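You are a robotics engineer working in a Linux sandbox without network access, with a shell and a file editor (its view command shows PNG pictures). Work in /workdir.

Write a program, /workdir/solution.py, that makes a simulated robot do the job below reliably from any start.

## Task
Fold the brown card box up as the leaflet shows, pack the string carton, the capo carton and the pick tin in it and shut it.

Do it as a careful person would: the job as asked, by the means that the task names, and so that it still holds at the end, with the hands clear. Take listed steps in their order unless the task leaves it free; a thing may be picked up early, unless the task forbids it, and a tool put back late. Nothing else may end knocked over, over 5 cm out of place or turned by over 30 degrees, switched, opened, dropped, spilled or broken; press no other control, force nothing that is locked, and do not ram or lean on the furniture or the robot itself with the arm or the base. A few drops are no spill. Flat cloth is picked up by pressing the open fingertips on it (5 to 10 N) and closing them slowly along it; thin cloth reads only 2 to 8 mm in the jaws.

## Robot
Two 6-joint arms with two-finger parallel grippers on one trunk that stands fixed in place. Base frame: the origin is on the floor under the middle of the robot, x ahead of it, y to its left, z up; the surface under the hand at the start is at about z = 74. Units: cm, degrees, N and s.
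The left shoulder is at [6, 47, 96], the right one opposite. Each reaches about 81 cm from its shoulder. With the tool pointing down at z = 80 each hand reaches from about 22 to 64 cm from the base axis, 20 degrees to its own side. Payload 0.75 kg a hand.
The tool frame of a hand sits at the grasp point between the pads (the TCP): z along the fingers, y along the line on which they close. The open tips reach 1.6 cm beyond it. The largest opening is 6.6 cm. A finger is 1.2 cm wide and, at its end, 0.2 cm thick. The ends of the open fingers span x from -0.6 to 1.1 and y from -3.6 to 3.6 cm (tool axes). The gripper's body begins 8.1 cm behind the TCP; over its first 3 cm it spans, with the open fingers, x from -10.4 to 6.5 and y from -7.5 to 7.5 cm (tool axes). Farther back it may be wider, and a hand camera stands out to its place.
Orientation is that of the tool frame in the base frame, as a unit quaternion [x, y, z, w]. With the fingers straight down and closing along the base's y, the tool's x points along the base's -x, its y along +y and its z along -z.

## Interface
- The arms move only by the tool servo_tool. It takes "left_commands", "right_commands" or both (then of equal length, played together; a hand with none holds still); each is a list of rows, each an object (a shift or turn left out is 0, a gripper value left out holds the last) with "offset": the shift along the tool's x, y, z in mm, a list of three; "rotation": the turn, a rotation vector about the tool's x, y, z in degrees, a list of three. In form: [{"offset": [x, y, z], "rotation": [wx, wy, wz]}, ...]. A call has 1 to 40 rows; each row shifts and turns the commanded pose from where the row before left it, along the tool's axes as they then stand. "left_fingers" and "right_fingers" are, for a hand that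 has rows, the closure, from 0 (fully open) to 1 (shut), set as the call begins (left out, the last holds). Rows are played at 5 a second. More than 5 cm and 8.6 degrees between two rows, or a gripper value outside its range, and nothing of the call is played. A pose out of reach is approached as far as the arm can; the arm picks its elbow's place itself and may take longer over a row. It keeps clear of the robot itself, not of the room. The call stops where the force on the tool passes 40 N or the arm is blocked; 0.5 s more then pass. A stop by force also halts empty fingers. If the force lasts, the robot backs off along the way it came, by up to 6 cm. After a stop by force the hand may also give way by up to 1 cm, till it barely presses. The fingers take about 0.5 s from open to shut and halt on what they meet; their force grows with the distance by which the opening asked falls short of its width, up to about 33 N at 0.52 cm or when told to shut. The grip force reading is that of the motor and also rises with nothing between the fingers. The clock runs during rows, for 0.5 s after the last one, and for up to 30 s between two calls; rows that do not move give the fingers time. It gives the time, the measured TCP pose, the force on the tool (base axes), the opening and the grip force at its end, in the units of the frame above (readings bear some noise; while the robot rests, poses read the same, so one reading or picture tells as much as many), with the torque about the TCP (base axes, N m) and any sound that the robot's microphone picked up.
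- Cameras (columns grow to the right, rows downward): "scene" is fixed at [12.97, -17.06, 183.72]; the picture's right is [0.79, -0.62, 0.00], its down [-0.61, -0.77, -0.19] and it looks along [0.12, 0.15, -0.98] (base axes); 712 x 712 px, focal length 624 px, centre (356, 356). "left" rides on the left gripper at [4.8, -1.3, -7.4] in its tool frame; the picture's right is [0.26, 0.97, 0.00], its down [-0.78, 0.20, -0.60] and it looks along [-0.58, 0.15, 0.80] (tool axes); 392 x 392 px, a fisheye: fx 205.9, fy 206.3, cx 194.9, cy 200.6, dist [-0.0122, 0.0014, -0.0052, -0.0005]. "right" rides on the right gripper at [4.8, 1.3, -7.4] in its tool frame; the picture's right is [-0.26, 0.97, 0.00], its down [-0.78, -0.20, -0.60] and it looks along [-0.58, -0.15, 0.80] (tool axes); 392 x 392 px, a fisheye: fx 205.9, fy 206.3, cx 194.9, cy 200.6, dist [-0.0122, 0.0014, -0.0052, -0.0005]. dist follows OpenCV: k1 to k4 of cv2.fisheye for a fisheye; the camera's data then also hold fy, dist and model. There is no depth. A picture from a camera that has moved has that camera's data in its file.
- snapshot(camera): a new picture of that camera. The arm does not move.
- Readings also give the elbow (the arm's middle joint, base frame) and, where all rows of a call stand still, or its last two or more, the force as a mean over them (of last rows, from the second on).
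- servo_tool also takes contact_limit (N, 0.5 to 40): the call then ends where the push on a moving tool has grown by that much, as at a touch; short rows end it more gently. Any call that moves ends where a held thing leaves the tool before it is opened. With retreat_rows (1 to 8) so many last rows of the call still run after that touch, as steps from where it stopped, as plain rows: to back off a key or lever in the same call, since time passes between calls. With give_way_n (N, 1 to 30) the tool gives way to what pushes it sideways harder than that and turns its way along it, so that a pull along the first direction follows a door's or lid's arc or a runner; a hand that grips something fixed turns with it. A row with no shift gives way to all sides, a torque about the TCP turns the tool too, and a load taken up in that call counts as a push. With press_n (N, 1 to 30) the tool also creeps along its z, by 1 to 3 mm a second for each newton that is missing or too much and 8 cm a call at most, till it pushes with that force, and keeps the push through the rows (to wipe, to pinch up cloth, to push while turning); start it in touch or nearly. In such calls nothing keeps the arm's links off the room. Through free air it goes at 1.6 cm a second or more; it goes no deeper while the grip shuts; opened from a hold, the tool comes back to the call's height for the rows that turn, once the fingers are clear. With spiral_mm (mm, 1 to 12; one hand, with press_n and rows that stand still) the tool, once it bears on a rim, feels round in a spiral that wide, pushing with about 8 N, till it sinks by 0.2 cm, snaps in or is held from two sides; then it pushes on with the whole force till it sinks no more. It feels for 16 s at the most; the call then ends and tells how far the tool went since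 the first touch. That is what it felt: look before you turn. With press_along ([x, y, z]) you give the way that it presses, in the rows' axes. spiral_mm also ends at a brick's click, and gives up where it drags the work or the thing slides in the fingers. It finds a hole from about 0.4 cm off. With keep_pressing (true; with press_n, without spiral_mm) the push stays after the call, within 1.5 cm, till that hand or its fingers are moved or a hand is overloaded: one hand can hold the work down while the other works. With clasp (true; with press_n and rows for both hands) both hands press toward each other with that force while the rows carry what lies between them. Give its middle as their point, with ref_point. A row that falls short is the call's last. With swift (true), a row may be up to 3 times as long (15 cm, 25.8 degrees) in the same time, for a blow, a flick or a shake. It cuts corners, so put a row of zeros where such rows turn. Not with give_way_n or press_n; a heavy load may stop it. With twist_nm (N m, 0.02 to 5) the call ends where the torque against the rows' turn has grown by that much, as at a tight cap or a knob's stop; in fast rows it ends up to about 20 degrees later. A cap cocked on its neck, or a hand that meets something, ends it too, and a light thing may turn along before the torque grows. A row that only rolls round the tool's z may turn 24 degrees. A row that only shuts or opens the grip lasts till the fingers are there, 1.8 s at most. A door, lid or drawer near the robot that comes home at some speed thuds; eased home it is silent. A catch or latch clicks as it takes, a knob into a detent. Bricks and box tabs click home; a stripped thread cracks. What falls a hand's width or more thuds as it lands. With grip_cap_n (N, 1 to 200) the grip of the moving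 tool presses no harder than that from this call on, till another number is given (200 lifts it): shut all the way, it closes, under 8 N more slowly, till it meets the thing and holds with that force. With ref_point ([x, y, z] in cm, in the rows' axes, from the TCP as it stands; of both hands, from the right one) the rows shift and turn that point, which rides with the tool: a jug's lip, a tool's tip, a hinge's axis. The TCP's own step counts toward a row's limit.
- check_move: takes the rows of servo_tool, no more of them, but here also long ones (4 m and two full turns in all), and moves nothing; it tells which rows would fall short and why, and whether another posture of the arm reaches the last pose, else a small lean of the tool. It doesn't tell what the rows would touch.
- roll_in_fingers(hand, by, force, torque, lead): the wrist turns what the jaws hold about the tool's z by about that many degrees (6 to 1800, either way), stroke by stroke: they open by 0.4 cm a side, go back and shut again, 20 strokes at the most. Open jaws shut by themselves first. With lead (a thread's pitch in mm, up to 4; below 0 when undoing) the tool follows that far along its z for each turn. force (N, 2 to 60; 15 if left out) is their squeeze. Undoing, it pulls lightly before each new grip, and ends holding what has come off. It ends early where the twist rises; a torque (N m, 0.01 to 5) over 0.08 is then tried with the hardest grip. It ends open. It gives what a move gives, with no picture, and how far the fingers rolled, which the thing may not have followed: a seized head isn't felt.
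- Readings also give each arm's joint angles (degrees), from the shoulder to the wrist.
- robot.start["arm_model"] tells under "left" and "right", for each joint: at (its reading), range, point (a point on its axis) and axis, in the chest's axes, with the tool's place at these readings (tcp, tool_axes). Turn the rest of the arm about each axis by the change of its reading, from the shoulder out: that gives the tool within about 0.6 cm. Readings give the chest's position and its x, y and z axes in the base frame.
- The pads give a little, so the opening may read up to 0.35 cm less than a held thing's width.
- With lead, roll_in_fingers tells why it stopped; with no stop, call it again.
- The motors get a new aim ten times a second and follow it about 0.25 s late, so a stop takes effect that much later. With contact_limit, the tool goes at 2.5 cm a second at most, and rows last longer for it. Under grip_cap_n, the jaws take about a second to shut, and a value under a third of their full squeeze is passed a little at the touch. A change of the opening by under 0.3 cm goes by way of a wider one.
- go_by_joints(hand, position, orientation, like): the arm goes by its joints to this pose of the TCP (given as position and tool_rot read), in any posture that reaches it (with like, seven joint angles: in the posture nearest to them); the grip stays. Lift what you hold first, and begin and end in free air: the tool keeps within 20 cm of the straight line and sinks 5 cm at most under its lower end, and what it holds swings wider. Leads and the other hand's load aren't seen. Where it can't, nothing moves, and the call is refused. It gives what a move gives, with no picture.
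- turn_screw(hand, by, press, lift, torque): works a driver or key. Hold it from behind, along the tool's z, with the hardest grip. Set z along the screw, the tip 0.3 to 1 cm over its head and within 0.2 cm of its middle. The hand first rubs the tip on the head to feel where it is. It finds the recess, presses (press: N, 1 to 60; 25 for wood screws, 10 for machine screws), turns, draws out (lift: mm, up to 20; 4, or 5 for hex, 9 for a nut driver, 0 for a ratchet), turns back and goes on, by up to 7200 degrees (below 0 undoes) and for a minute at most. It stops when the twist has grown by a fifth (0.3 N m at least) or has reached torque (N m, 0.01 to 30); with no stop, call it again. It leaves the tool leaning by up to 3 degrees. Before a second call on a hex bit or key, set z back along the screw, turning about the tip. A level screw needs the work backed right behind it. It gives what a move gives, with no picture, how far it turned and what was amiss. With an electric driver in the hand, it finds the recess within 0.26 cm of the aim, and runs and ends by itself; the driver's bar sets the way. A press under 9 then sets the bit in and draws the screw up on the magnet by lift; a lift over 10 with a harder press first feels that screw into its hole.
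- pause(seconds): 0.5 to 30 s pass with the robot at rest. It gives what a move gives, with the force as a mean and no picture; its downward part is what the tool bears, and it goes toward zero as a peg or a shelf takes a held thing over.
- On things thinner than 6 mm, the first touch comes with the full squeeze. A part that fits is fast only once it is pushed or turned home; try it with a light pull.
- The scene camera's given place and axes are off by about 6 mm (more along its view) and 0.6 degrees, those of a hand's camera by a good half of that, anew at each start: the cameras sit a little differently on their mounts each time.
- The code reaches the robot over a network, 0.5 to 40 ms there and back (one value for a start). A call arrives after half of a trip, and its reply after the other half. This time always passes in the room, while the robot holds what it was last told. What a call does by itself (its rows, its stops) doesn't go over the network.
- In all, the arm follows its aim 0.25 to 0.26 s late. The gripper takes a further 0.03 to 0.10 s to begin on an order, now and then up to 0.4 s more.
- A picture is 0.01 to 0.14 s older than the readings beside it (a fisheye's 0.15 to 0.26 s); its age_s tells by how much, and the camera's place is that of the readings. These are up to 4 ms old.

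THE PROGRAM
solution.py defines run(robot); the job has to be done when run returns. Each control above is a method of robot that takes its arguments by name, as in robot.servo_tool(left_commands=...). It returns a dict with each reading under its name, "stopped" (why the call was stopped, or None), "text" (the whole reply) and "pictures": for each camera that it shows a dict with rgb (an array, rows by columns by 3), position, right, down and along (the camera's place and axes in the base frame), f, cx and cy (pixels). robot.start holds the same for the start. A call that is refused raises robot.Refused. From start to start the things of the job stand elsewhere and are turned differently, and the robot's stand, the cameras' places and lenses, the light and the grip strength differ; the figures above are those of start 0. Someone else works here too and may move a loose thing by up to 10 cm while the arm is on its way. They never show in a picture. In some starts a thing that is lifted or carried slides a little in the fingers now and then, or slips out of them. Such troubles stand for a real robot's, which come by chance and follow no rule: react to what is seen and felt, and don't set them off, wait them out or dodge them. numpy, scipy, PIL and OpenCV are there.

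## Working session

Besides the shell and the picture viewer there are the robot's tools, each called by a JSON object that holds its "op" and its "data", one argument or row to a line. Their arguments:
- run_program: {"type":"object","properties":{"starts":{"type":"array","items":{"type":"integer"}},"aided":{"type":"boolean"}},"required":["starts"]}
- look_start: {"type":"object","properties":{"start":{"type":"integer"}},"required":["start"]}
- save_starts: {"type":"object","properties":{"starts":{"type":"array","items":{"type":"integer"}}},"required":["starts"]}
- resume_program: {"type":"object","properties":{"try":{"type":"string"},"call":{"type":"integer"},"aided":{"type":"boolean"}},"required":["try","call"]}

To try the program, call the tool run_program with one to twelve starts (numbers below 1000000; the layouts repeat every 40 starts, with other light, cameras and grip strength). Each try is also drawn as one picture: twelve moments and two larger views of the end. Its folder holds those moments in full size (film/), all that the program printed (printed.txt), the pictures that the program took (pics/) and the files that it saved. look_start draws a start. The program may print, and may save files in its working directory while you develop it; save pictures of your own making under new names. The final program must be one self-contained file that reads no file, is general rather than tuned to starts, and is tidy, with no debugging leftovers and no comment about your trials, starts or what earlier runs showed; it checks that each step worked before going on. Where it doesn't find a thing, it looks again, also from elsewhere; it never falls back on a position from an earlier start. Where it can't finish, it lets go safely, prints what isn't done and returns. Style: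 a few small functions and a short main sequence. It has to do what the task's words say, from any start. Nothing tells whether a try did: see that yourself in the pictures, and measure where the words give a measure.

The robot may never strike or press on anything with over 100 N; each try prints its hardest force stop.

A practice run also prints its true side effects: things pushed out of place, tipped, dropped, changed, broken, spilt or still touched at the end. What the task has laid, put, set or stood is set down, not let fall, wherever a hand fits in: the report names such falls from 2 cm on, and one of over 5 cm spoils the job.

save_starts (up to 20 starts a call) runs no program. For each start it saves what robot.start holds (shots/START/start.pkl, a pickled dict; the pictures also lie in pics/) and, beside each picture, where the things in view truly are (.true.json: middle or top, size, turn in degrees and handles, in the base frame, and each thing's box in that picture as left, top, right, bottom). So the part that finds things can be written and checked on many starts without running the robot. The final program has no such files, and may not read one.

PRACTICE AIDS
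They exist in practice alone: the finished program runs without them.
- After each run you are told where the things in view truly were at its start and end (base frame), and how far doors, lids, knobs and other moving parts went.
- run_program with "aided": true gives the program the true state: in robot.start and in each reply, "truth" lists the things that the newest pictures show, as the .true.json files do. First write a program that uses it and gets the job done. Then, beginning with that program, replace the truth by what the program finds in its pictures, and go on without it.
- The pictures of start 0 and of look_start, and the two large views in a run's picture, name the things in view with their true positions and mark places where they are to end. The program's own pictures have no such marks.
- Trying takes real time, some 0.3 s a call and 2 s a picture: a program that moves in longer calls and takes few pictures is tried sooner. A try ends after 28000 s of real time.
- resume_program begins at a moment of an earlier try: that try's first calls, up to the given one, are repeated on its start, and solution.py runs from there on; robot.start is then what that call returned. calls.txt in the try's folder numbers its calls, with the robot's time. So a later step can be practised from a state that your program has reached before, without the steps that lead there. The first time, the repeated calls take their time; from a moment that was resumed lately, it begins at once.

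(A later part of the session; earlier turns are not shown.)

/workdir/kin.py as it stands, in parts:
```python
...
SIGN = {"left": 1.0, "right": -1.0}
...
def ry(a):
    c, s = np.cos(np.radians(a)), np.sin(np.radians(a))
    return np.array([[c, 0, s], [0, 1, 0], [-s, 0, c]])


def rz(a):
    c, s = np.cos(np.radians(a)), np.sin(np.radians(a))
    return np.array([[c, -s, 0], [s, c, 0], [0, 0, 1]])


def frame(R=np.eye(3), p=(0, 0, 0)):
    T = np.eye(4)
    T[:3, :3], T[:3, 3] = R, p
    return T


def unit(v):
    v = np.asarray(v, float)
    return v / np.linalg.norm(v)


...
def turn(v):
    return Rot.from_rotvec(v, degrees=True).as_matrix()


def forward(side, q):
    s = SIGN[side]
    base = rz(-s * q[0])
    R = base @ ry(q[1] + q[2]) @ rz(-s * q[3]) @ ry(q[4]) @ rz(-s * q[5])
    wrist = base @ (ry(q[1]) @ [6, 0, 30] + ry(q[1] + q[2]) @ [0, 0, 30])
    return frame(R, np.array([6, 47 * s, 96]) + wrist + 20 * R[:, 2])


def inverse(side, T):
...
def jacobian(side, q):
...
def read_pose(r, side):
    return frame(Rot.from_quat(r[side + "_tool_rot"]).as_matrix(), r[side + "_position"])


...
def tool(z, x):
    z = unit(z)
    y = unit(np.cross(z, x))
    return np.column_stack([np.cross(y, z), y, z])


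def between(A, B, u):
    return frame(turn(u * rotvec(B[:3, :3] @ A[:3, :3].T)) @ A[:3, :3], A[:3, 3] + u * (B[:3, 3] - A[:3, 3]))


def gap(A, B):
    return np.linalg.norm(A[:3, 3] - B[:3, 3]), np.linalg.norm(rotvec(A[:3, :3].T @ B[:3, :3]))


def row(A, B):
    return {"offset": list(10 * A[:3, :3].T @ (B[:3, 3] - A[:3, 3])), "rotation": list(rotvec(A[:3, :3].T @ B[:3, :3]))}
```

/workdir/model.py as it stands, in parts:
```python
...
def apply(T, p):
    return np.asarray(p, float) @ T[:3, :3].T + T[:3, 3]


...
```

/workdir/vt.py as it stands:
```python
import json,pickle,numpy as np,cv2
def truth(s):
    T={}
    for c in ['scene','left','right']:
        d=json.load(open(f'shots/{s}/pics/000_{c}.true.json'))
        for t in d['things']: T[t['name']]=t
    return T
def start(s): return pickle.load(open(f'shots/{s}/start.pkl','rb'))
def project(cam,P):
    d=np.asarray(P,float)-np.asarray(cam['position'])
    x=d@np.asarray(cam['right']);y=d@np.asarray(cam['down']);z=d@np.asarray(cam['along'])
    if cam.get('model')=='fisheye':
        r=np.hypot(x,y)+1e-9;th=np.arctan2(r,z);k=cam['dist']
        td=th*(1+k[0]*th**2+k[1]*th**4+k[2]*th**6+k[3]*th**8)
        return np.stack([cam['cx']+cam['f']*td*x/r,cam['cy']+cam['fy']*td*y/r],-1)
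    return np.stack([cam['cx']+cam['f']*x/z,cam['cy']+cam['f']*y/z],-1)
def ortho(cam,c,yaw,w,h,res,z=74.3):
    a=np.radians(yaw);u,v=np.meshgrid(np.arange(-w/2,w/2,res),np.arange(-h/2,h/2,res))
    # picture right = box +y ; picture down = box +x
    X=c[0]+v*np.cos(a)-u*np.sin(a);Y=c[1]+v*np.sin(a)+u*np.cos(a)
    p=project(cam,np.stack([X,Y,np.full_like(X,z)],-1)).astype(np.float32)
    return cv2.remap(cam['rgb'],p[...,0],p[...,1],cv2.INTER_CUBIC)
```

View /workdir/v/leaf.png

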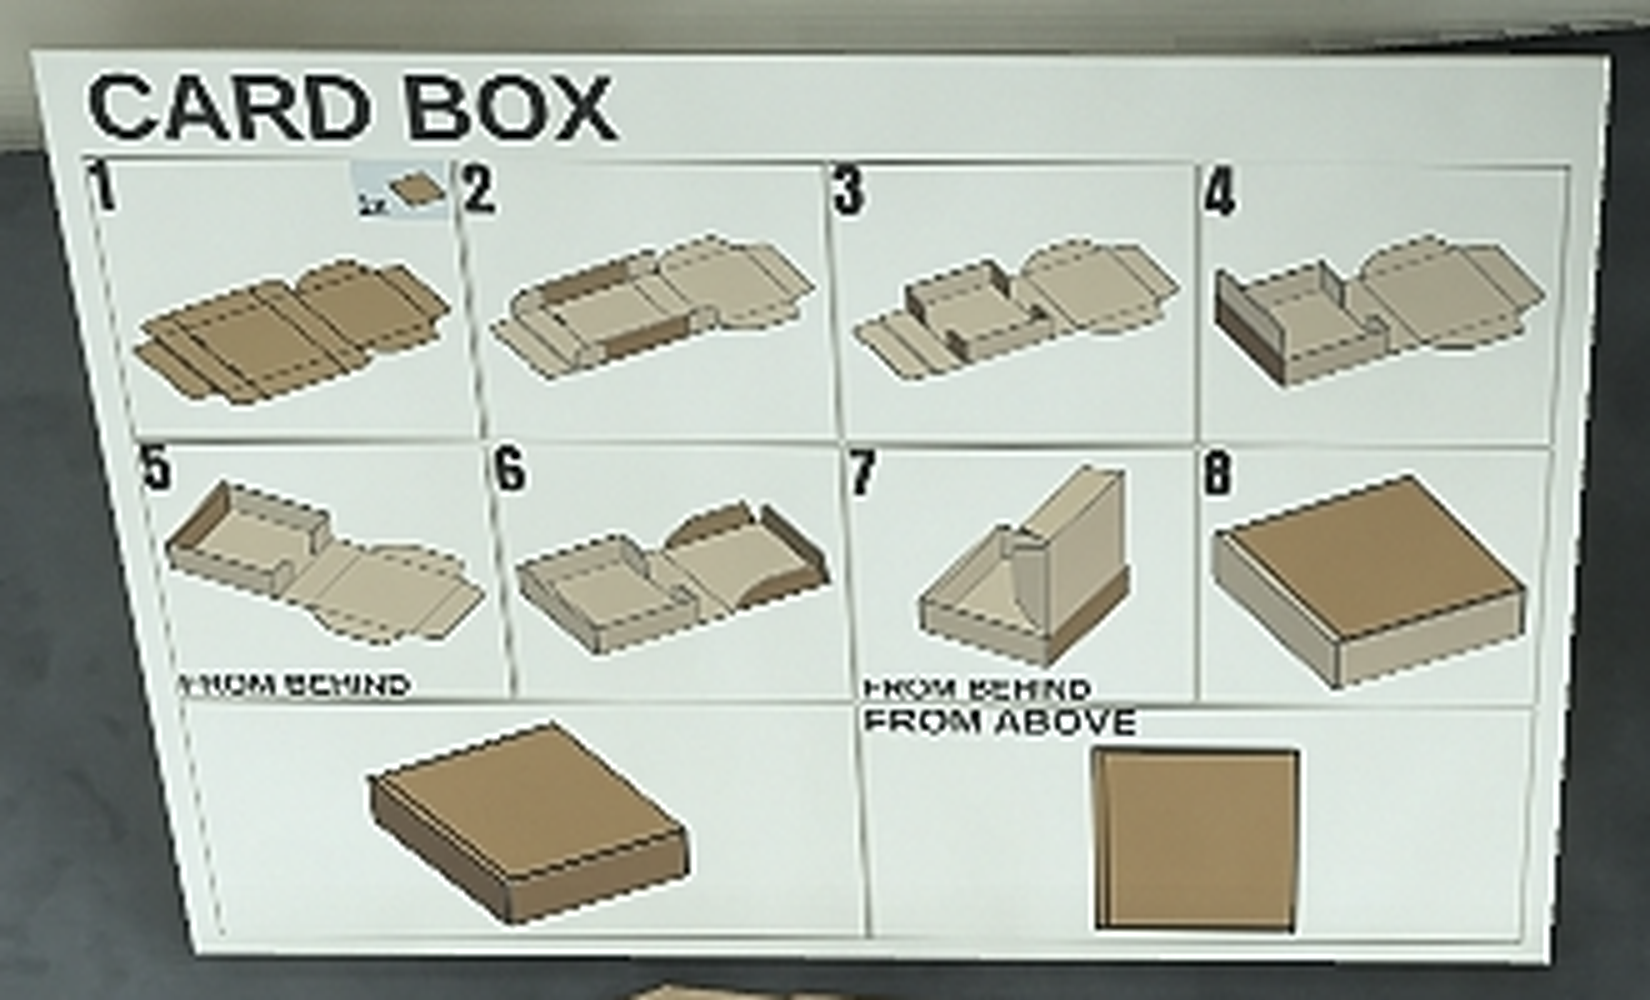

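View /workdir/runs/012_start21/film.png

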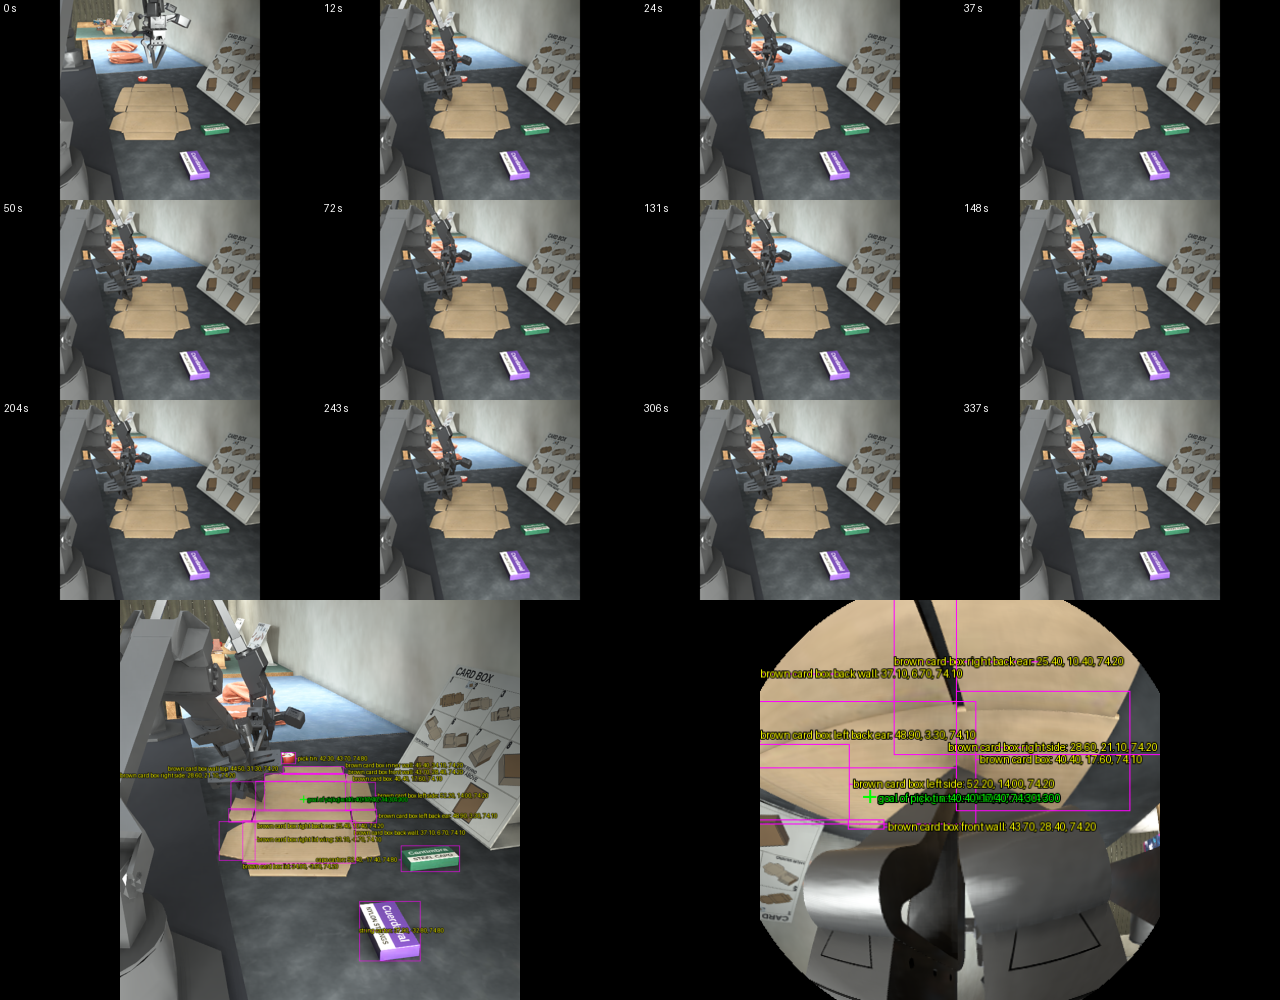

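```bash
cd /workdir && python3 - <<'E'
from vt import *
s=start(21)
for j in s['arm_model']['left']['joints'] if 'joints' in s['arm_model']['left'] else s['arm_model']['left'].items(): print(j)
E
cat > dev.py <<'E'
import pickle
np.set_printoptions(precision=2,suppress=True,linewidth=200)
def log(*a):
    with open('log.txt','a') as f: print(*a,file=f)
OFF={'left':np.array([0.5,-0.86,1.07,-0.57,-1.91,-0.53]),'right':np.array([0.65,0.19,-0.08,-1.05,-1.04,3.29])}
SHORT={'right side':'side+','left side':'side-','right front ear':'fear+','left front ear':'fear-','right back ear':'bear+','left back ear':'bear-','front wall':'front','wall top':'top','inner wall':'inner','back wall':'back','lid':'lid','lid flap':'flap','right lid wing':'wing+','left lid wing':'wing-'}
def load(side,q):
    upper,fore=(ry(q[1])@[6,0,30])[0],30*np.sin(np.radians(q[1]+q[2]))
    hand=(rz(SIGN[side]*q[0])@forward(side,q)[:3,2])[0]*6.4
    return np.array([0,hand+1.15*fore+2*upper,hand+1.15*fore,0,0,0])/10
SAG=np.array([0,.13,.27,0,0,0]);F0=np.array([.22,.18,.3,.15,.17,.25]);F1=np.array([0,.075,.045,0,0,0])
GIVE=np.array([.75,.27,.22,1.1,.35,1.3])
Z3=np.zeros(3)
class Way:
    def __init__(s,T,F=Z3,tip=(0,0,1.6)): s.T,s.F,s.tip=T,np.array(F,float),np.array(tip,float)
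def way(w): return w if isinstance(w,Way) else Way(w)
class Rig:
    def __init__(s,robot):
        s.robot=robot;s.r=robot.start;s.log=[];s.n=0
        s.cmd={};s.aim={};s.q={};s.dir={};s.bias={};s.F={}
        for k in SIGN: s.rebase(k)
        s.ang={};s.note(s.r)
    def rebase(s,k):
        q=inverse(k,read_pose(s.r,k));s.q[k]=q;s.dir[k]=np.zeros(6);s.bias[k]=np.zeros(6);s.F[k]=Z3
        s.cmd[k]=forward(k,q-SAG*load(k,q));s.aim[k]=s.pose(k)
    def pose(s,k): return forward(k,inverse(k,read_pose(s.r,k))+OFF[k])
    def note(s,r):
        for t in r.get('truth',[]):
            n=t['name'][15:]
            if n in SHORT: s.ang[SHORT[n]]=t['now']
            if t['name']=='brown card box': s.B=frame(rz(t['yaw']),[*t['centre'][:2],74.14]);s.box=(t['centre'],t['yaw'],t['tilt'])
    def command(s,k,q,F=Z3,tip=Z3):
        s.dir[k]=np.clip(s.dir[k]+(q-s.q[k])/0.1,-1,1);s.q[k]=q;g=load(k,q)
        J=jacobian(k,q);tau=J[:3].T@F*0.573+J[3:].T@np.cross(forward(k,q)[:3,:3]@tip,F)/100
        C=forward(k,q-SAG*g+(F0+F1*np.abs(g))*s.dir[k]+s.bias[k]+GIVE*tau);r=row(s.cmd[k],C);s.cmd[k]=C
        return r
    def send(s,rows,**kw):
        n=len(next(iter(rows.values())))
        for i in range(0,n,40):
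            s.r=s.robot.servo_tool(**{k+'_commands':v[i:i+40] for k,v in rows.items()},**kw);s.n+=1
            s.note(s.r)
            if s.r['stopped']:
                log('STOP',s.r['stopped'])
                for k in rows: s.rebase(k)
                break
        s.log.append({'cmd':dict(s.cmd),'aim':dict(s.aim),'F':dict(s.F),'r':s.r})
    def dump(s): pickle.dump(s.log,open('log.pkl','wb'))
    def settle(s,*sides,tol=0.12,tag=''):
        for it in range(3):
            rows={}
            for k in sides:
                d,a=gap(s.pose(k),s.aim[k])
                if d>tol or a>0.8:
                    q=s.q[k];m=inverse(k,read_pose(s.r,k));s.bias[k]=s.bias[k]+np.clip(0.8*(q-m),-1,1);s.q[k]=m
                    rows[k]=[s.command(k,q),row(np.eye(4),np.eye(4))]
            if not rows: break
            s.send(rows)
        if tag: s.show(tag+f' settled {it}',sides)
    def go(s,left=None,right=None,step=3,still=0,tag='',**kw):
        tg={k:[way(w) for w in (v if isinstance(v,list) else [v])] for k,v in (('left',left),('right',right)) if v is not None}
        rows={k:[] for k in tg}
        for i in range(max(map(len,tg.values()))):
            to={k:v[min(i,len(v)-1)] for k,v in tg.items()}
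            n=max(1,*(int(np.ceil(max(gap(s.aim[k],w.T)[0]/step,gap(s.aim[k],w.T)[1]/min(6,step*4),np.linalg.norm(w.F-s.F[k])/4))) for k,w in to.items()))
            for k,w in to.items():
                for j in range(1,n+1):
                    q=inverse(k,between(s.aim[k],w.T,j/n))
                    if q[2]<15 and j==n: log('stretch',k,q)
                    rows[k].append(s.command(k,q-OFF[k],s.F[k]+(w.F-s.F[k])*j/n,w.tip))
                s.aim[k],s.F[k]=w.T,w.F
        for k in rows: rows[k]+=[row(np.eye(4),np.eye(4))]*still
        s.send(rows,**kw)
        if tag: s.show(tag,tg)
    def show(s,tag,sides=SIGN):
        o=f'{s.n} {tag}: '
        for k in sides:
            T=np.linalg.inv(s.B)@s.pose(k)
            o+=f"{k[0]} {apply(T,s.tip.get(k,[0,0,1.6]))} e{s.B[:3,:3].T@(s.pose(k)[:3,3]-s.aim[k][:3,3])} F{(s.B[:3,:3].T@s.r[k+'_wrist_force']).round().astype(int)} "
        log(o,*s.box[0][:2],s.box[1],s.box[2] or '',{k:round(v) for k,v in s.ang.items() if abs(v)>1},[l for l in s.r['text'].split('\n') if 'sound' in l or 'hear' in l or 'click' in l] or '')
    tip={}
    def snap(s,c='scene'):
        r=s.robot.snapshot(camera=c);s.n+=1;s.note(r);return r['pictures'][c]
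def at(B,p,z,x,tip=(0,0,1.6)):
    R=tool(z,x)
    return B@frame(R,np.array(p,float)-R@tip)
def up(T,h): return frame(T[:3,:3],T[:3,3]+[0,0,h])
def shift(T,v): return frame(T[:3,:3],T[:3,3]+v)
def about(B,point,axis,a):
    R=turn(a*np.array(axis,float));c=np.array(point,float)
    return B@frame(R,c-R@c)@np.linalg.inv(B)
def cs(a): return np.cos(np.radians(a)),np.sin(np.radians(a))
E
cat > e8.py <<'E'
def lift(g,s,lean,Fr,step,y=-3):
    B=g.B;X=B[:3,0]*s;U=np.array([0,0,1.])
    H=at(B,[3*s,7,0.14],[0,-0.5,-0.87],[0,1,0])
    c,sn=cs(lean)
    z=unit([-s*sn,0.2,-c]);R=tool(z,[0,-1,0]);tip=np.array([0.45,3.3*np.sign(R[0,1]*s),1.6]);g.tip={'left':tip}
    L=lambda x,h:at(B,[x*s,y,h],z,[0,-1,0],tip)
    g.go(right=up(H,2),left=L(16,5),right_fingers=1,left_fingers=0)
    g.go(right=H,left=L(16,1),step=1)
    g.go(right=Way(H,-18*U),left=Way(L(16,-0.14),-3*U,tip),step=.5,still=1,tag=f'== s{s} lean {lean} Fr {Fr} step {step}\n down')
    h=apply(np.linalg.inv(B)@g.pose('left'),tip)[2]
    g.go(left=Way(L(15,h),-3*U-2*X,tip),step=.3,still=1,tag='touch')
    g.go(right=Way(H,-18*U+0.5*Fr*X),left=Way(L(15,h),-2*U-Fr*X,tip),step=.3,still=1,tag='press')
    x0=apply(np.linalg.inv(B)@g.pose('left'),tip)[0]*s
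    def A(a):
        c,sn=cs(a)
        return Way(L(x0-5.35*(1-c),h+5.35*sn),-Fr*(c*X+sn*U)+2*(c*U-sn*X),tip)
    for aa in ((0,5),(10,),(15,),(20,),(30,),(40,)) if step<.5 else ((0,10,20,30,40),):
        g.go(left=[A(a) for a in aa],step=step,tag=f'arc {aa[-1]}')
        if aa[-1]>=15 and g.ang['side'+'-+'[s>0]]<2: break
    ok=g.ang['side'+'-+'[s>0]]>25
    g.go(left=L(17,4),right=H,step=1)
    g.go(left=L(17,6),right=up(H,3),step=1,tag='off')
    return ok
def run(robot):
    g=Rig(robot)
    for s in (1,-1):
        for v in ((15,8,.3),(15,12,.3),(15,10,1),(30,10,.3)):
            if lift(g,s,*v): break
    g.dump()
E
cat kin.py model.py dev.py e8.py > solution.py
```

```text
('at', [24.03, 11.98, 0.0, 86.76, 0.06, 82.55, 23.8])
('range', [[-175.0, 175.0], [-104.0, 70.0], [0.0, 0.0], [2.0, 178.0], [-175.0, 175.0], [-105.0, 126.0], [-175.0, 175.0]])
('point', [[6.0, 47.0, -4.8], [6.0, 47.0, 0.0], [6.0, 47.0, 0.0], [17.01, 42.09, 28.11], [35.06, 34.04, 25.07], [44.09, 30.02, 23.55], [43.87, 30.11, 13.08]])
('axis', [[0.0, 0.0, -1.0], [0.4072, 0.9133, 0.0], [0.0, 0.0, 0.0], [0.4072, 0.9133, 0.0], [-0.9027, 0.4025, 0.152], [0.4071, 0.9134, -0.001], [0.021, -0.0083, 0.9997]])
('slides', [False, False, False, False, False, False, False])
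('tcp', [43.68, 30.18, 3.58])
('tool_axes', [[-0.9998, 0.003, 0.0203], [0.0031, 1.0, 0.0083], [-0.0202, 0.0083, -0.9998]])
```

{"op": "run_program", "data": {
  "starts": [21],
  "aided": true
}}

```text
start 21: the program ran to its end; ended at 121 s after 76 calls; force stops 1, the hardest at 44 N; side effects: none; picture: runs/013_start21/film.png
truly, at the start (base frame, cm): brown card box middle [40.1, 16.6, 74.1], turned 164.0 degrees; string carton middle [37.9, -32.8, 74.8], turned -96.0 degrees; brown card box inside top [40.0, 16.4, 74.3], turned 164.0 degrees; capo carton middle [52.4, -17.4, 74.8], turned -3.0 degrees; pick tin middle [42.3, 43.7, 74.8], turned 119.0 degrees; brown card box lid middle [33.8, -4.7, 74.1], turned to 0.0 degrees (shut 90.0, open 0.0); brown card box lid flap middle [30.9, -14.6, 74.1], turned to 0.0 degrees (shut 90.0, open 0.0); brown card box left lid wing middle [44.6, -8.2, 74.1], turned to 0.0 degrees (shut 90.0, open 0.0); brown card box wall top middle [44.1, 30.3, 74.1], turned to -0.0 degrees (shut 90.0, open 0.0); brown card box front wall middle [43.2, 27.4, 74.1], turned to -0.0 degrees (shut 90.0, open 0.0); brown card box inner wall middle [44.9, 33.1, 74.1], turned to -0.0 degrees (shut 90.0, open 0.0); brown card box right lid wing middle [22.9, -1.8, 74.1], turned to 0.0 degrees (shut 90.0, open 0.0); brown card box back wall middle [36.9, 5.7, 74.1], turned to -0.0 degrees (shut 90.0, open 0.0); brown card box right front ear middle [31.4, 30.8, 74.1], turned to -0.0 degrees (shut 90.0, open 0.0); brown card box left front ear middle [55.0, 23.9, 74.1], turned to -0.0 degrees (shut 90.0, open 0.0); brown card box left back ear middle [48.7, 2.3, 74.1], turned to 0.0 degrees (shut 90.0, open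 0.0)
truly, at the end (base frame, cm): brown card box middle [40.8, 17.7, 74.1], turned 163.0 degrees; string carton middle [37.9, -32.8, 74.8], turned -96.0 degrees; brown card box inside top [40.8, 17.5, 74.3], turned 163.0 degrees; capo carton middle [52.4, -17.4, 74.8], turned -3.0 degrees; pick tin middle [42.3, 43.7, 74.8], turned 119.0 degrees; brown card box back wall middle [37.4, 6.9, 74.1], turned to -0.0 degrees (shut 90.0, open 0.0); brown card box left back ear middle [49.2, 3.3, 74.2], turned to 0.3 degrees (shut 90.0, open 0.0); brown card box left side middle [52.6, 14.0, 74.2], turned to 0.1 degrees (shut 90.0, open 0.0); brown card box left front ear middle [55.9, 24.8, 74.2], turned to 0.0 degrees (shut 90.0, open 0.0); brown card box front wall middle [44.2, 28.5, 74.2], turned to 0.0 degrees (shut 90.0, open 0.0); brown card box lid middle [34.2, -3.4, 74.1], turned to 0.0 degrees (shut 90.0, open 0.0); brown card box wall top middle [45.0, 31.4, 74.2], turned to -0.0 degrees (shut 90.0, open 0.0); brown card box right back ear middle [25.7, 10.6, 74.2], turned to 0.3 degrees (shut 90.0, open 0.0); brown card box left lid wing middle [44.9, -7.1, 74.2], turned to 0.0 degrees (shut 90.0, open 0.0); brown card box inner wall middle [45.9, 34.2, 74.2], turned to -0.0 degrees (shut 90.0, open 0.0); brown card box right side middle [29.0, 21.3, 74.2], turned to 0.7 degrees (shut 90.0, open 0.0)
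truly, parts that move: brown card box lid turns from 90 (shut) to 0 (open) degrees: 0 at the start, -0.2 to 0 on the way, 0 at the end; brown card box lid flap turns from 90 (shut) to 0 (open) degrees: 0 at the start, 0 to 0 on the way, 0 at the end; brown card box left lid wing turns from 90 (shut) to 0 (open) degrees: 0 at the start, 0 to 0 on the way, 0 at the end; brown card box wall top turns from 90 (shut) to 0 (open) degrees: -0 at the start, -0 to -0 on the way, -0 at the end; brown card box front wall turns from 90 (shut) to 0 (open) degrees: -0 at the start, -0 to 0.1 on the way, 0 at the end; brown card box inner wall turns from 90 (shut) to 0 (open) degrees: -0 at the start, -0 to -0 on the way, -0 at the end; brown card box right lid wing turns from 90 (shut) to 0 (open) degrees: 0 at the start, 0 to 0 on the way, 0 at the end; brown card box back wall turns from 90 (shut) to 0 (open) degrees: -0 at the start, -0 to 0.2 on the way, -0 at the end
```

```bash
cd /workdir && cat $(ls -d runs/* | tail -1)/log.txt
```

```text
3 == s1 lean 15 Fr 8 step 0.3
 down: l [16.54 -2.52  0.15] e[0.45 0.07 0.28] F[ 9 -9 28] r [2.98 7.09 0.57] e[-0.1  -0.33  0.42] F[ 3 13 28]  40.3 17.0 164.0  {} 
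4 touch: l [16.55 -2.43  0.17] e[ 1.39  0.17 -0.08] F[ 22 -10  29]  40.3 17.0 164.0  {} 
5 press: l [16.54 -2.43  0.16] e[ 1.37  0.17 -0.1 ] F[23 -8 26] r [2.96 7.09 0.58] e[-0.12 -0.33  0.42] F[-4  4 28]  40.3 17.0 164.0  {} 
6 arc 5: l [15.32 -2.61  0.95] e[-1.14 -0.11  0.4 ] F[-4  3 -5]  40.3 17.0 164.0  {} 
7 arc 10: l [15.55 -2.59  1.4 ] e[-0.85 -0.18  0.36] F[ 2  0 -4]  40.3 17.1 164.0  {} 
8 arc 15: l [15.3  -2.56  1.89] e[-0.98 -0.18  0.42] F[ 0  0 -5]  40.3 17.1 164.0  {} 
10 off: l [17.26 -2.63  5.92] e[ 0.25 -0.01 -0.11] F[ 1 -1 -6] r [3.13 7.68 2.57] e[ 0.14  0.26 -0.57] F[ -3 -10  -4]  40.2 17.0 164.0  {} 
13 == s1 lean 15 Fr 12 step 0.3
 down: l [16.32 -2.5   0.14] e[ 0.19 -0.22  0.28] F[ 8 -9 28] r [2.88 7.16 0.56] e[-0.06 -0.32  0.41] F[ 2 13 29]  40.4 17.4 163.0  {} 
14 touch: l [16.29 -2.47  0.16] e[ 1.1  -0.16 -0.06] F[19 -8 26]  40.4 17.4 163.0  {} 
STOP stopped in row 4 (left hand): the force on the tool passed its limit at 44 N (the readings are from after the stop); the commanded pose is now the measured one
15 press: l [16.34 -2.31  0.18] e[0. 0. 0.] F[ 1 -2  8] r [2.94 7.17 0.63] e[0. 0. 0.] F[-2 -7  0]  40.5 17.5 163.0  {} 
16 arc 5: l [14.8  -2.2   1.16] e[-1.41 -0.12  0.66] F[-1  2 -5]  40.5 17.5 163.0  {} 
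17 arc 10: l [14.78 -2.29  1.53] e[-1.38 -0.2   0.56] F[ 2  0 -5]  40.5 17.5 163.0  {} 
18 arc 15: l [14.6  -2.38  1.97] e[-1.46 -0.31  0.53] F[ 2  0 -5]  40.5 17.5 163.0  {} 
20 off: l [17.13 -2.37  5.84] e[ 0.07  0.04 -0.16] F[ 0 -1 -5] r [2.98 7.63 2.57] e[ 0.09  0.24 -0.57] F[ -3 -12  -4]  40.3 17.3 163.0  {} 
23 == s1 lean 15 Fr 10 step 1
 down: l [16.21 -2.82  0.16] e[ 0.11 -0.16  0.3 ] F[ 7 -6 23] r [2.84 7.08 0.55] e[-0.26 -0.26  0.41] F[ 1  9 29]  40.5 17.6 163.0  {} 
24 touch: l [16.2  -2.78  0.15] e[ 1.03 -0.09 -0.09] F[19 -7 22]  40.5 17.6 163.0  {} 
25 press: l [14.91 -2.8   0.24] e[-0.26 -0.27  0.08] F[11 -3  4] r [2.9  7.17 0.57] e[-0.26 -0.29  0.43] F[-4 14 28]  40.6 17.7 163.0  {} 
26 arc 40: l [12.91 -2.72  3.73] e[-0.71 -0.22  0.19] F[ 0 -1 -5]  40.6 17.7 163.0  {} 
28 off: l [17.19 -2.65  5.85] e[ 0.1  -0.06 -0.17] F[ 1 -2 -4] r [2.96 7.6  2.74] e[-0.12  0.14 -0.39] F[ -4 -14  -5]  40.5 17.7 163.0  {} 
31 == s1 lean 30 Fr 10 step 0.3
 down: l [16.98 -2.51  3.19] e[0.69 0.51 3.12] F[ 0 -1  1] r [3.13 7.17 0.56] e[0.12 0.15 0.43] F[-1  0 21]  40.5 17.7 163.0  {} 
32 touch: l [14.88 -2.61  6.52] e[-0.38  0.36  3.21] F[ 1  0 -4]  40.6 17.7 163.0  {} 
33 press: l [13.77 -2.7   7.04] e[-1.42  0.23  3.78] F[ 0 -2 -2] r [3.23 7.2  0.57] e[0.13 0.16 0.44] F[-5  0 21]  40.6 17.7 163.0  {} 
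34 arc 5: l [11.93 -2.85  7.6 ] e[-1.77  0.07  3.92] F[ 1  0 -4]  40.5 17.7 163.0  {} 
35 arc 10: l [11.85 -3.01  7.96] e[-1.8  -0.06  3.8 ] F[ 1  0 -4]  40.5 17.7 163.0  {} 
36 arc 15: l [11.79 -3.22  8.31] e[-1.78 -0.26  3.68] F[ 1  0 -5]  40.5 17.7 163.0  {} 
38 off: l [16.69 -2.96  9.41] e[-0.5   0.07  3.27] F[ 0 -1 -4] r [3.19 7.3  3.77] e[0.18 0.27 0.65] F[ -2 -10  -4]  40.5 17.7 163.0  {} 
stretch left [ 27.54  74.43  11.31  14.45 106.47 -75.34]
stretch left [ 27.54  78.18  11.31  14.2  102.83 -76.3 ]
stretch left [ 27.54  79.26  11.31  14.14 101.79 -76.57]
41 == s-1 lean 15 Fr 8 step 0.3
 down: l [-13.82  -3.29   0.56] e[ 2.07 -0.25  0.81] F[-12   3   9] r [-2.92  7.19  0.55] e[0.08 0.18 0.41] F[ 0  0 19]  40.5 17.7 163.0  {} 
42 touch: l [-13.16  -3.37   0.63] e[ 1.68 -0.3   0.23] F[-19   3  -1]  40.5 17.7 163.0  {} 
43 press: l [-12.32  -2.26   0.71] e[2.46 0.74 0.38] F[ 9 -2  0] r [-2.92  7.18  0.54] e[0.08 0.17 0.41] F[ 6  4 20]  40.5 17.7 163.0  {} 
44 arc 5: l [-9.54 -2.2   1.01] e[2.53 0.79 0.23] F[-12   3  -4]  40.5 17.7 163.0  {} 
45 arc 10: l [-9.55 -2.17  1.48] e[2.46 0.82 0.22] F[-14   3  -4]  40.5 17.7 163.0  {} 
46 arc 15: l [-9.44 -2.2   1.89] e[2.47 0.8  0.18] F[-15   4  -4]  40.5 17.7 163.0  {} 
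stretch left [ 27.37  75.42  11.31  14.34 105.55 -75.77]
stretch left [ 27.37  73.58  11.31  14.47 107.33 -75.29]
48 off: l [-14.12  -3.17   7.01] e[ 2.75 -0.13  1.15] F[ 5 -2 -2] r [-3.    7.28  3.87] e[0.   0.26 0.74] F[ -5 -14  -4]  40.5 17.7 163.0  {} 
stretch left [ 27.54  74.43  11.31  14.45 106.47 -75.34]
stretch left [ 27.54  78.18  11.31  14.2  102.83 -76.3 ]
stretch left [ 27.54  79.26  11.31  14.14 101.79 -76.57]
51 == s-1 lean 15 Fr 12 step 0.3
 down: l [-13.78  -3.22   0.55] e[ 2.11 -0.16  0.8 ] F[-10   2  10] r [-2.97  7.26  0.55] e[0.03 0.25 0.41] F[ 1  2 22]  40.5 17.7 163.0  {} 
52 touch: l [-13.17  -3.16   0.65] e[ 1.68 -0.09  0.26] F[-17   3  -3]  40.5 17.7 163.0  {} 
53 press: l [-12.27  -2.02   0.62] e[2.53 0.98 0.28] F[-19   3   1] r [-2.96  7.25  0.54] e[0.04 0.23 0.41] F[ 6  0 21]  40.5 17.7 163.0  {} 
54 arc 5: l [-8.98 -1.79  0.76] e[2.91 1.18 0.03] F[-11   3  -5]  40.6 17.7 163.0  {} 
55 arc 10: l [-8.82 -1.82  1.16] e[ 3.    1.14 -0.03] F[-16   3  -4]  40.6 17.7 163.0  {} 
56 arc 15: l [-8.8  -1.83  1.44] e[ 2.92  1.14 -0.22] F[-14   4  -5]  40.6 17.7 163.0  {} 
stretch left [ 27.37  75.42  11.31  14.34 105.55 -75.77]
stretch left [ 27.37  73.58  11.31  14.47 107.33 -75.29]
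58 off: l [-13.96  -3.17   6.54] e[ 2.78 -0.06  0.69] F[ 1  0 -3] r [-2.92  7.37  3.69] e[-0.05  0.41  0.57] F[ -5 -12  -4]  40.6 17.6 163.0  {} 
stretch left [ 27.58  74.44  11.31  14.45 106.45 -75.3 ]
stretch left [ 27.58  78.18  11.31  14.21 102.82 -76.26]
stretch left [ 27.58  79.25  11.31  14.15 101.78 -76.53]
61 == s-1 lean 15 Fr 10 step 1
 down: l [-13.63  -3.11   0.55] e[ 2.2  -0.18  0.8 ] F[-12   2   8] r [-2.84  7.44  0.53] e[0.09 0.3  0.4 ] F[ 2  1 21]  40.7 17.7 163.0  {} 
62 touch: l [-12.95  -3.01   0.61] e[ 1.83 -0.08  0.22] F[-18   3  -2]  40.7 17.7 163.0  {} 
63 press: l [-12.16  -1.94   0.7 ] e[2.57 0.94 0.36] F[0 1 0] r [-2.85  7.42  0.53] e[0.09 0.28 0.4 ] F[ 8  4 20]  40.7 17.7 163.0  {} 
64 arc 40: l [-8.04 -2.1   3.18] e[ 2.61  0.8  -0.55] F[-15   2  -4]  40.7 17.7 163.0  {} 
stretch left [ 27.41  75.43  11.31  14.35 105.53 -75.73]
stretch left [ 27.41  73.59  11.31  14.48 107.31 -75.25]
66 off: l [-13.87  -3.13   6.65] e[ 2.94 -0.19  0.78] F[-11   2  -3] r [-3.06  7.56  3.65] e[-0.13  0.41  0.53] F[-4 -7 -4]  40.7 17.7 163.0  {} 
stretch left [ 26.6   75.93  11.31  18.41 119.42 -72.08]
stretch left [ 26.6   79.37  11.31  17.85 116.14 -73.29]
stretch left [ 26.6   80.35  11.31  17.7  115.21 -73.62]
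69 == s-1 lean 30 Fr 10 step 0.3
 down: l [-8.14 -4.2   0.63] e[ 7.72 -1.13  0.86] F[2 0 6] r [-3.14  7.3   0.56] e[-0.14  0.28  0.43] F[ 3  3 20]  40.7 17.7 163.0  {} 
stretch left [ 26.74  79.7   11.31  17.87 115.78 -73.25]
70 touch: l [-8.37 -3.81  2.1 ] e[ 6.48 -0.74  1.56] F[10 -2  1]  40.7 17.7 163.0  {} 
stretch left [ 26.74  79.7   11.31  17.87 115.78 -73.25]
71 press: l [-7.74 -3.11  2.05] e[ 7.04 -0.06  1.55] F[16 -3  2] r [-3.14  7.28  0.55] e[-0.14  0.26  0.42] F[ 7  3 20]  40.7 17.7 163.0  {} 
72 arc 5: l [-4.89 -2.05  1.44] e[2.45 0.94 0.51] F[-16   3  -4]  40.8 17.7 163.0  {} 
73 arc 10: l [-4.69 -2.06  1.87] e[2.58 0.93 0.47] F[-16   3  -4]  40.8 17.7 163.0  {} 
74 arc 15: l [-4.48 -2.18  2.27] e[2.66 0.82 0.43] F[ 0 -1 -2]  40.8 17.7 163.0  {} 
stretch left [ 26.46  76.81  11.31  18.19 118.62 -72.55]
stretch left [ 26.46  75.12  11.31  18.49 120.23 -71.94]
76 off: l [-8.66 -4.1   6.6 ] e[ 8.09 -1.07  0.69] F[-8  1 -3] r [-3.16  7.5   3.87] e[-0.25  0.45  0.74] F[-3 -6 -4]  40.8 17.7 163.0  {} 
```

```bash
cd /workdir && cat e4.py; for r in 007 008 009; do echo == $r; cat runs/${r}_start21/log.txt 2>/dev/null | cut -c1-190 | head -30 || head -30 runs/${r}_start21/printed.txt; done; ls runs/00[789]*/pics | head -60 | tr '\n' ' '
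```

```text
def run(robot):
    for k in OFF: OFF[k]*=0
    g=Rig(robot)
    rng=np.random.default_rng(0)
    for q0 in ([-15,10,110,0,45,0],[-15,35,70,0,55,0],[-20,45,55,20,40,60],[-20,-10,120,0,60,0],[-30,55,35,0,50,-60]):
        q0=np.array(q0,float)
        g.go(left=forward('left',q0),right=forward('right',q0),still=2)
        for j in range(6):
            for d in (3,2.5,2,1,0,-3,0):
                if j>2 and d in (2.5,2): continue
                q=q0+d*np.eye(6)[j]
                g.go(left=forward('left',q),right=forward('right',q),step=1)
        for i in range(12):
            q=q0+rng.uniform(-3,3,6)
            g.go(left=forward('left',q),right=forward('right',q),step=[0.4,1,3][i%3])
    pickle.dump(g.log,open('log.pkl','wb'))
== 007
2 above: l tip[-12.18  -2.06   7.83] err[ 0.2  -0.05 -0.37] F[13. -3.  1.] w6.59  ([40.1, 16.6, 74.1], 164.0, 0) {} 
4 near: l tip[-12.23  -1.99   1.08] err[ 0.17  0.02 -0.32] F[-1. -0.  2.] w6.59  ([40.1, 16.6, 74.1], 164.0, 0) {} 
7 near settled 2: l tip[-12.25  -2.05   1.18] err[ 0.15 -0.05 -0.22] F[-9.  3. -3.] w6.59  ([40.1, 16.6, 74.1], 164.0, 0) {} 
8 down 0.5: l tip[-12.1   -2.03   0.7 ] err[ 0.29 -0.03 -0.  ] F[ 6. -1.  6.] w6.59  ([40.1, 16.6, 74.1], 164.0, 0) {} 
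9 down 0: l tip[-12.11  -2.04   0.67] err[ 0.28 -0.05  0.46] F[ 9. -3. 11.] w6.59  ([40.1, 16.6, 74.1], 164.0, 0) {} 
10 down -0.5: l tip[-12.19  -2.06   0.69] err[-0.04  0.06  0.99] F[16. -5. 17.] w6.59  ([40.3, 16.4, 74.1], 164.0, 0) {} 
11 down -1: l tip[-12.23  -2.12   0.71] err[-0.31  0.13  1.5 ] F[ 8. -3. 20.] w6.59  ([40.5, 16.2, 74.1], 164.0, 0) {} 
13 shut: l tip[-9.89 -2.22  0.72] err[-0.49  0.53  1.51] F[12. -2. 16.] w1.77  ([42.8, 15.2, 74.1], 163.0, 0) {} 
15 roll 5: l tip[-8.93 -2.28  0.73] err[-0.31  0.51  1.28] F[-6.  3.  6.] w0.03  ([43.5, 15.1, 74.1], 162.0, 0) {} 
16 roll 10: l tip[-8.88 -2.27  0.7 ] err[-0.31  0.52  1.02] F[-8.  2.  3.] w0.03  ([43.5, 15.1, 74.1], 162.0, 0) {} 
17 roll 15: l tip[-8.85 -2.29  0.71] err[-0.35  0.5   0.79] F[-9.  3.  1.] w0.03  ([43.5, 15.1, 74.1], 162.0, 0) {} 
18 roll 20: l tip[-8.87 -2.29  0.73] err[-0.34  0.43  0.59] F[-9.  3. -2.] w0.03  ([43.4, 15.2, 74.1], 162.0, 0) {} 
19 roll 25: l tip[-8.73 -2.39  0.74] err[-0.29  0.23  0.39] F[-9.  2. -3.] w0.03  ([43.4, 15.3, 74.1], 162.0, 0) {} 
20 roll 30: l tip[-8.61 -2.55  0.73] err[-0.19  0.12  0.18] F[-8.  2. -3.] w0.03  ([43.3, 15.3, 74.1], 162.0, 0) {} 
23 open: l tip[-11.15  -2.45   2.47] err[-1.38  0.06  1.88] F[-1. -0.  7.] w6.41  ([42.1, 15.5, 74.1], 164.0, 0) {} 
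24 up: l tip[-10.13  -2.28  10.39] err[ 0.02  0.06 -0.16] F[ 1. -1. -4.] w6.61  ([41.7, 15.6, 74.2], 165.0, 0) {} 
25 wait: l tip[-10.23  -2.24  10.6 ] err[-0.07  0.1   0.05] F[-0.  0. -4.] w6.61  ([41.7, 15.6, 74.2], 165.0, 0) {} 
27 above: l tip[12.15 -1.81  8.19] err[-0.25  0.19 -0.01] F[-6.  2. -3.] w6.61  ([41.7, 15.6, 74.2], 165.0, 0) {} 
29 near: l tip[12.35 -1.82  1.37] err[-0.05  0.17 -0.03] F[-3.  0.  2.] w6.61  ([41.7, 15.6, 74.2], 165.0, 0) {} 
31 near settled 2: l tip[12.31 -1.96  1.45] err[-0.08  0.04  0.05] F[-5.  2. -4.] w6.61  ([41.7, 15.6, 74.2], 165.0, 0) {} 
32 down 0.5: l tip[12.37 -2.03  0.72] err[-0.02 -0.04  0.01] F[0. 1. 2.] w6.61  ([41.7, 15.6, 74.2], 165.0, 0) {} 
33 down 0: l tip[12.37 -2.1   0.57] err[-0.02 -0.1   0.36] F[ 5. -3. 14.] w6.52  ([41.7, 15.6, 74.1], 165.0, 0) {} 
34 down -0.5: l tip[12.29 -2.14  0.55] err[-0.12 -0.05  0.85] F[12. -6. 25.] w6.42  ([41.7, 15.5, 74.1], 165.0, 0) {} 
STOP stopped in row 1 (left hand): the force on the tool passed its limit at 40 N (the readings are from after the stop); the commanded pose is now the measured one
35 down -1: l tip[12.34 -2.14  0.51] err[0. 0. 0.] F[1. 0. 3.] w6.58  ([41.9, 15.3, 74.1], 165.0, 0) {} 
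37 shut: l tip[11.95 -2.14  0.5 ] err[-0.68  0.08  1.3 ] F[ 14. -10.  31.] w5.69  ([41.9, 15.3, 74.1], 165.0, 0) {} 
39 roll 5: l tip[11.91 -2.1   0.76] err[-0.69  0.12  1.32] F[11. -7. 29.] w5.67  ([41.9, 15.3, 74.1], 165.0, 0) {'side+': 6} 
40 roll 10: l tip[11.84 -2.1   1.  ] err[-0.71  0.11  1.33] F[11. -6. 29.] w5.66  ([41.9, 15.3, 74.1], 165.0, 0) {'side+': 11} 
41 roll 15: l tip[11.09 -2.06  1.11] err[-1.38  0.14  1.21] F[ 2. -2. 20.] w4.17  ([41.9, 15.3, 74.1], 165.0, 0) {} 
42 roll 20: l tip[10.39 -1.99  1.04] err[-1.41  0.06  0.93] F[-3. -0. 14.] w2.57  ([41.4, 15.6, 74.1], 165.0, 0) {} 
== 008
2 hold: r tip[-2.81  0.31  0.71] err[0.15 0.09 1.77] F[ 5. 17.  7.] w0.0  ([40.2, 16.8, 74.1], 164.0, 0) {} 
8 lean 25 down: l tip[12.99 -2.83  3.33] err[-0.02  0.17  2.13] F[-4.  1.  6.] w6.59  ([40.2, 16.8, 74.1], 164.0, 0) {} 
touch [15.98 -2.81  1.93]
9 in: l tip[11.34 -3.07  5.  ] err[-0.05 -0.04  1.87] F[ 2.  0. -4.] w6.59  ([40.2, 16.8, 74.1], 164.0, 0) {} 
11 up 1: l tip[11.16 -3.12  5.28] err[-0.13 -0.08  1.9 ] F[ 1. -0. -5.] w6.59  ([40.2, 16.8, 74.1], 164.0, 0) {} 
12 up 2: l tip[10.96 -3.13  5.48] err[-0.23 -0.09  1.85] F[ 1.  0. -5.] w6.59  ([40.2, 16.8, 74.1], 164.0, 0) {} 
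13 up 3: l tip[10.86 -3.25  5.75] err[-0.24 -0.21  1.87] F[ 0. -1. -5.] w6.59  ([40.2, 16.8, 74.1], 164.0, 0) {} 
14 up 4: l tip[10.76 -3.24  6.05] err[-0.24 -0.21  1.91] F[ 2.  1. -5.] w6.59  ([40.2, 16.8, 74.1], 164.0, 0) {} 
15 up 5: l tip[10.57 -3.5   6.27] err[-0.32 -0.44  1.89] F[-0. -2. -3.] w6.59  ([40.2, 16.8, 74.1], 164.0, 0) {} 
16 up 6: l tip[10.53 -3.37  6.5 ] err[-0.35 -0.34  1.86] F[ 1. -1. -4.] w6.59  ([40.3, 16.8, 74.1], 164.0, 0) {} 
24 lean 35 down: l tip[13.74 -1.98  6.39] err[0.43 0.96 4.71] F[ 1. -0.  0.] w6.59  ([40.3, 16.8, 74.1], 164.0, 0) {} 
touch [16.46 -2.01  4.53]
25 in: l tip[ 8.82 -1.9  12.65] err[-2.68  1.19  6.26] F[ 1. -1. -6.] w6.59  ([40.3, 16.8, 74.1], 164.0, 0) {} 
27 up 1: l tip[ 8.65 -1.93 12.91] err[-2.73  1.16  6.25] F[ 1. -1. -5.] w6.59  ([40.3, 16.8, 74.1], 164.0, 0) {} 
28 up 2: l tip[ 8.41 -2.01 13.25] err[-2.87  1.09  6.33] F[ 1. -1. -4.] w6.59  ([40.3, 16.8, 74.1], 164.0, 0) {} 
29 up 3: l tip[ 8.2  -1.98 13.59] err[-2.94  1.04  6.41] F[ 1. -1. -4.] w6.59  ([40.3, 16.9, 74.1], 164.0, 0) {} 
30 up 4: l tip[ 7.96 -2.05 13.92] err[-3.09  1.08  6.48] F[-0. -0. -5.] w6.59  ([40.3, 16.9, 74.1], 164.0, 0) {} 
31 up 5: l tip[ 7.63 -2.15 14.36] err[-3.31  1.    6.66] F[ 2. -0. -6.] w6.59  ([40.3, 16.9, 74.1], 164.0, 0) {} 
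32 up 6: l tip[ 7.46 -2.13 14.72] err[-3.38  1.02  6.76] F[ 2. -1. -4.] w6.59  ([40.3, 16.9, 74.1], 164.0, 0) {} 
== 009
2 hold: r tip[6.94 4.31 0.74] err[-0.08 -0.84  1.77] F[ 0. 12. 16.] w0.0  ([40.5, 17.6, 74.1], 163.0, 0) {} 
7 lean 45 down: l tip[ 12.11 -13.     2.49] err[ 0.12 -0.05  0.54] F[10. -3. 25.] w6.29  ([40.5, 17.7, 74.1], 163.0, 0) {} 
touch [ 12.12 -15.3    0.12]
8 in: l tip[ 11.81 -12.67   2.52] err[-0.15 -1.29  0.37] F[  2. -18.  20.] w6.58  ([40.5, 17.7, 74.1], 163.0, 0) {} 
10 up 1: l tip[ 11.8  -11.92   2.55] err[-0.17 -0.64  0.15] F[-0. -5.  3.] w6.61  ([40.5, 17.7, 74.1], 163.0, 0) {} 
11 up 2: l tip[ 11.8  -11.91   2.55] err[-0.18 -0.73 -0.1 ] F[-3. -7. -2.] w6.61  ([40.5, 17.7, 74.1], 163.0, 0) {} 
12 up 3: l tip[ 11.81 -11.9    2.68] err[-0.16 -0.82 -0.21] F[-3. -7. -6.] w6.61  ([40.5, 17.7, 74.1], 163.0, 0) {'fear+': 1} 
13 up 4: l tip[ 11.8  -11.9    2.95] err[-0.17 -0.92 -0.2 ] F[-4. -9. -5.] w6.61  ([40.5, 17.7, 74.1], 163.0, 0) {'fear+': 4} 
14 up 5: l tip[ 11.79 -11.86   3.19] err[-0.17 -0.98 -0.21] F[-3. -9. -5.] w6.61  ([40.5, 17.7, 74.1], 163.0, 0) {'fear+': 6} 
15 up 6: l tip[ 11.8  -11.82   3.46] err[-0.17 -1.03 -0.18] F[-3. -8. -5.] w6.61  ([40.5, 17.7, 74.1], 163.0, 0) {'fear+': 9} 
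17 push -12: l tip[ 11.78 -11.79   3.56] err[-0.17 -2.09 -0.25] F[ -1. -17.  -2.] w6.61  ([40.5, 17.7, 74.1], 163.0, 0) {'fear+': 10} 
19 back: l tip[ 11.79 -11.78   3.64] err[-0.16 -1.59 -0.17] F[ 5. -9.  2.] w6.61  ([40.5, 17.7, 74.1], 163.0, 0) {'fear+': 11} 
20 push -11: l tip[ 11.77 -11.6    4.11] err[-0.32 -2.37 -0.19] F[  0. -19.  -0.] w6.61  ([40.7, 17.3, 74.2], 164.0, 0) {'fear+': 16} 
22 back: l tip[ 11.69 -11.91   3.39] err[-0.15 -1.32 -0.42] F[ 6. -7.  3.] w6.61  ([40.7, 17.1, 74.1], 165.0, 0) {'fear+': 8} 
23 push -10: l tip[ 11.73 -11.5    4.63] err[-0.58 -2.41 -0.17] F[  1. -21.   3.] w6.61  ([41.1, 16.0, 74.1], 167.0, 0) {'fear+': 21} 
25 back: l tip[ 11.59 -11.91   3.61] err[-0.24 -1.32 -0.2 ] F[ -1. -11.   4.] w6.61  ([41.1, 15.8, 74.1], 168.0, 0) {'fear+': 11} 
26 push -9: l tip[ 11.83 -11.29   5.13] err[-0.74 -2.22 -0.18] F[  1. -21.   5.] w6.61  ([41.8, 13.9, 74.1], 171.0, 0) {'fear+': 26} 
28 back: l tip[ 11.67 -11.94   3.35] err[-0.25 -1.36 -0.46] F[ -1. -12.   4.] w6.61  ([41.9, 13.7, 74.1], 172.0, 0) {'fear+': 8} 
29 push -8: l tip[ 11.82 -11.43   4.99] err[-0.83 -2.08 -0.32] F[  7. -21.   4.] w6.61  ([43.0, 11.0, 74.2], 177.0, 0) {'fear+': 25} 
31 back: l tip[ 11.68 -12.02   3.15] err[-0.33 -1.33 -0.66] F[ -0. -11.   3.] w6.61  ([43.2, 10.7, 74.1], 178.0, 0) {'fear+': 6} 
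STOP stopped in row 6 (right hand): the force on the tool passed its limit at 40 N (the readings are from after the stop); the commanded pose is now the measured one
32 push -7: l tip[ 11.49 -12.23   3.47] err[0. 0. 0.] F[-2.  3. -0.] w6.61  ([43.7, 10.0, 74.1], -179.0, 0) {'fear+': 9} 
34 back: l tip[ 11.79 -11.71   3.72] err[ 0.09 -0.33 -0.11] F[-5.  1. -4.] w6.61  ([43.6, 9.0, 74.1], -178.0, 0) {'fear+': 8} 
35 push -6: l tip[11.1  -7.33  4.47] err[-2.07 -3.12 -0.84] F[  5. -29.   3.] w6.57  ([44.8, 8.3, 74.1], -179.0, 0) {'fear+': 8} 
37 back: l tip[10.75 -9.82  3.62] err[ 0.1  -0.29 -0.21] F[-1.  2.  2.] w6.62  ([43.6, 9.1, 74.2], -178.0, 0) {'fear+': 8} 
runs/007_start21/pics: 000_left.json 000_left.png 000_right.json 000_right.png 000_scene.json 000_scene.png 004_left.json 004_left.png 014_left.json 014_left.png 017_left.json 017_left.png 025_left.json 025_left.png 026_scene.json 026_scene.png 031_scene.json 031_scene.png 033_left.json 033_left.png 042_left.json 042_left.png 045_left.json 045_left.png 053_left.json 053_left.png 054_scene.json 054_scene.png 060_scene.json 060_scene.png  runs/008_start21/pics: 000_left.json 000_left.png 000_right.json 000_right.png 000_scene.json 000_scene.png 013_left.json 013_left.png 020_left.json 020_left.png 031_left.json 031_left.png 039_left.json 039_left.png  runs/009_start21/pics: 000_left.json 000_left.png 000_right.json 000_right.png 000_scene.json 000_scene.png 011_left.json 011_left.png 019_left.json 019_left.png 021_left.json 
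```

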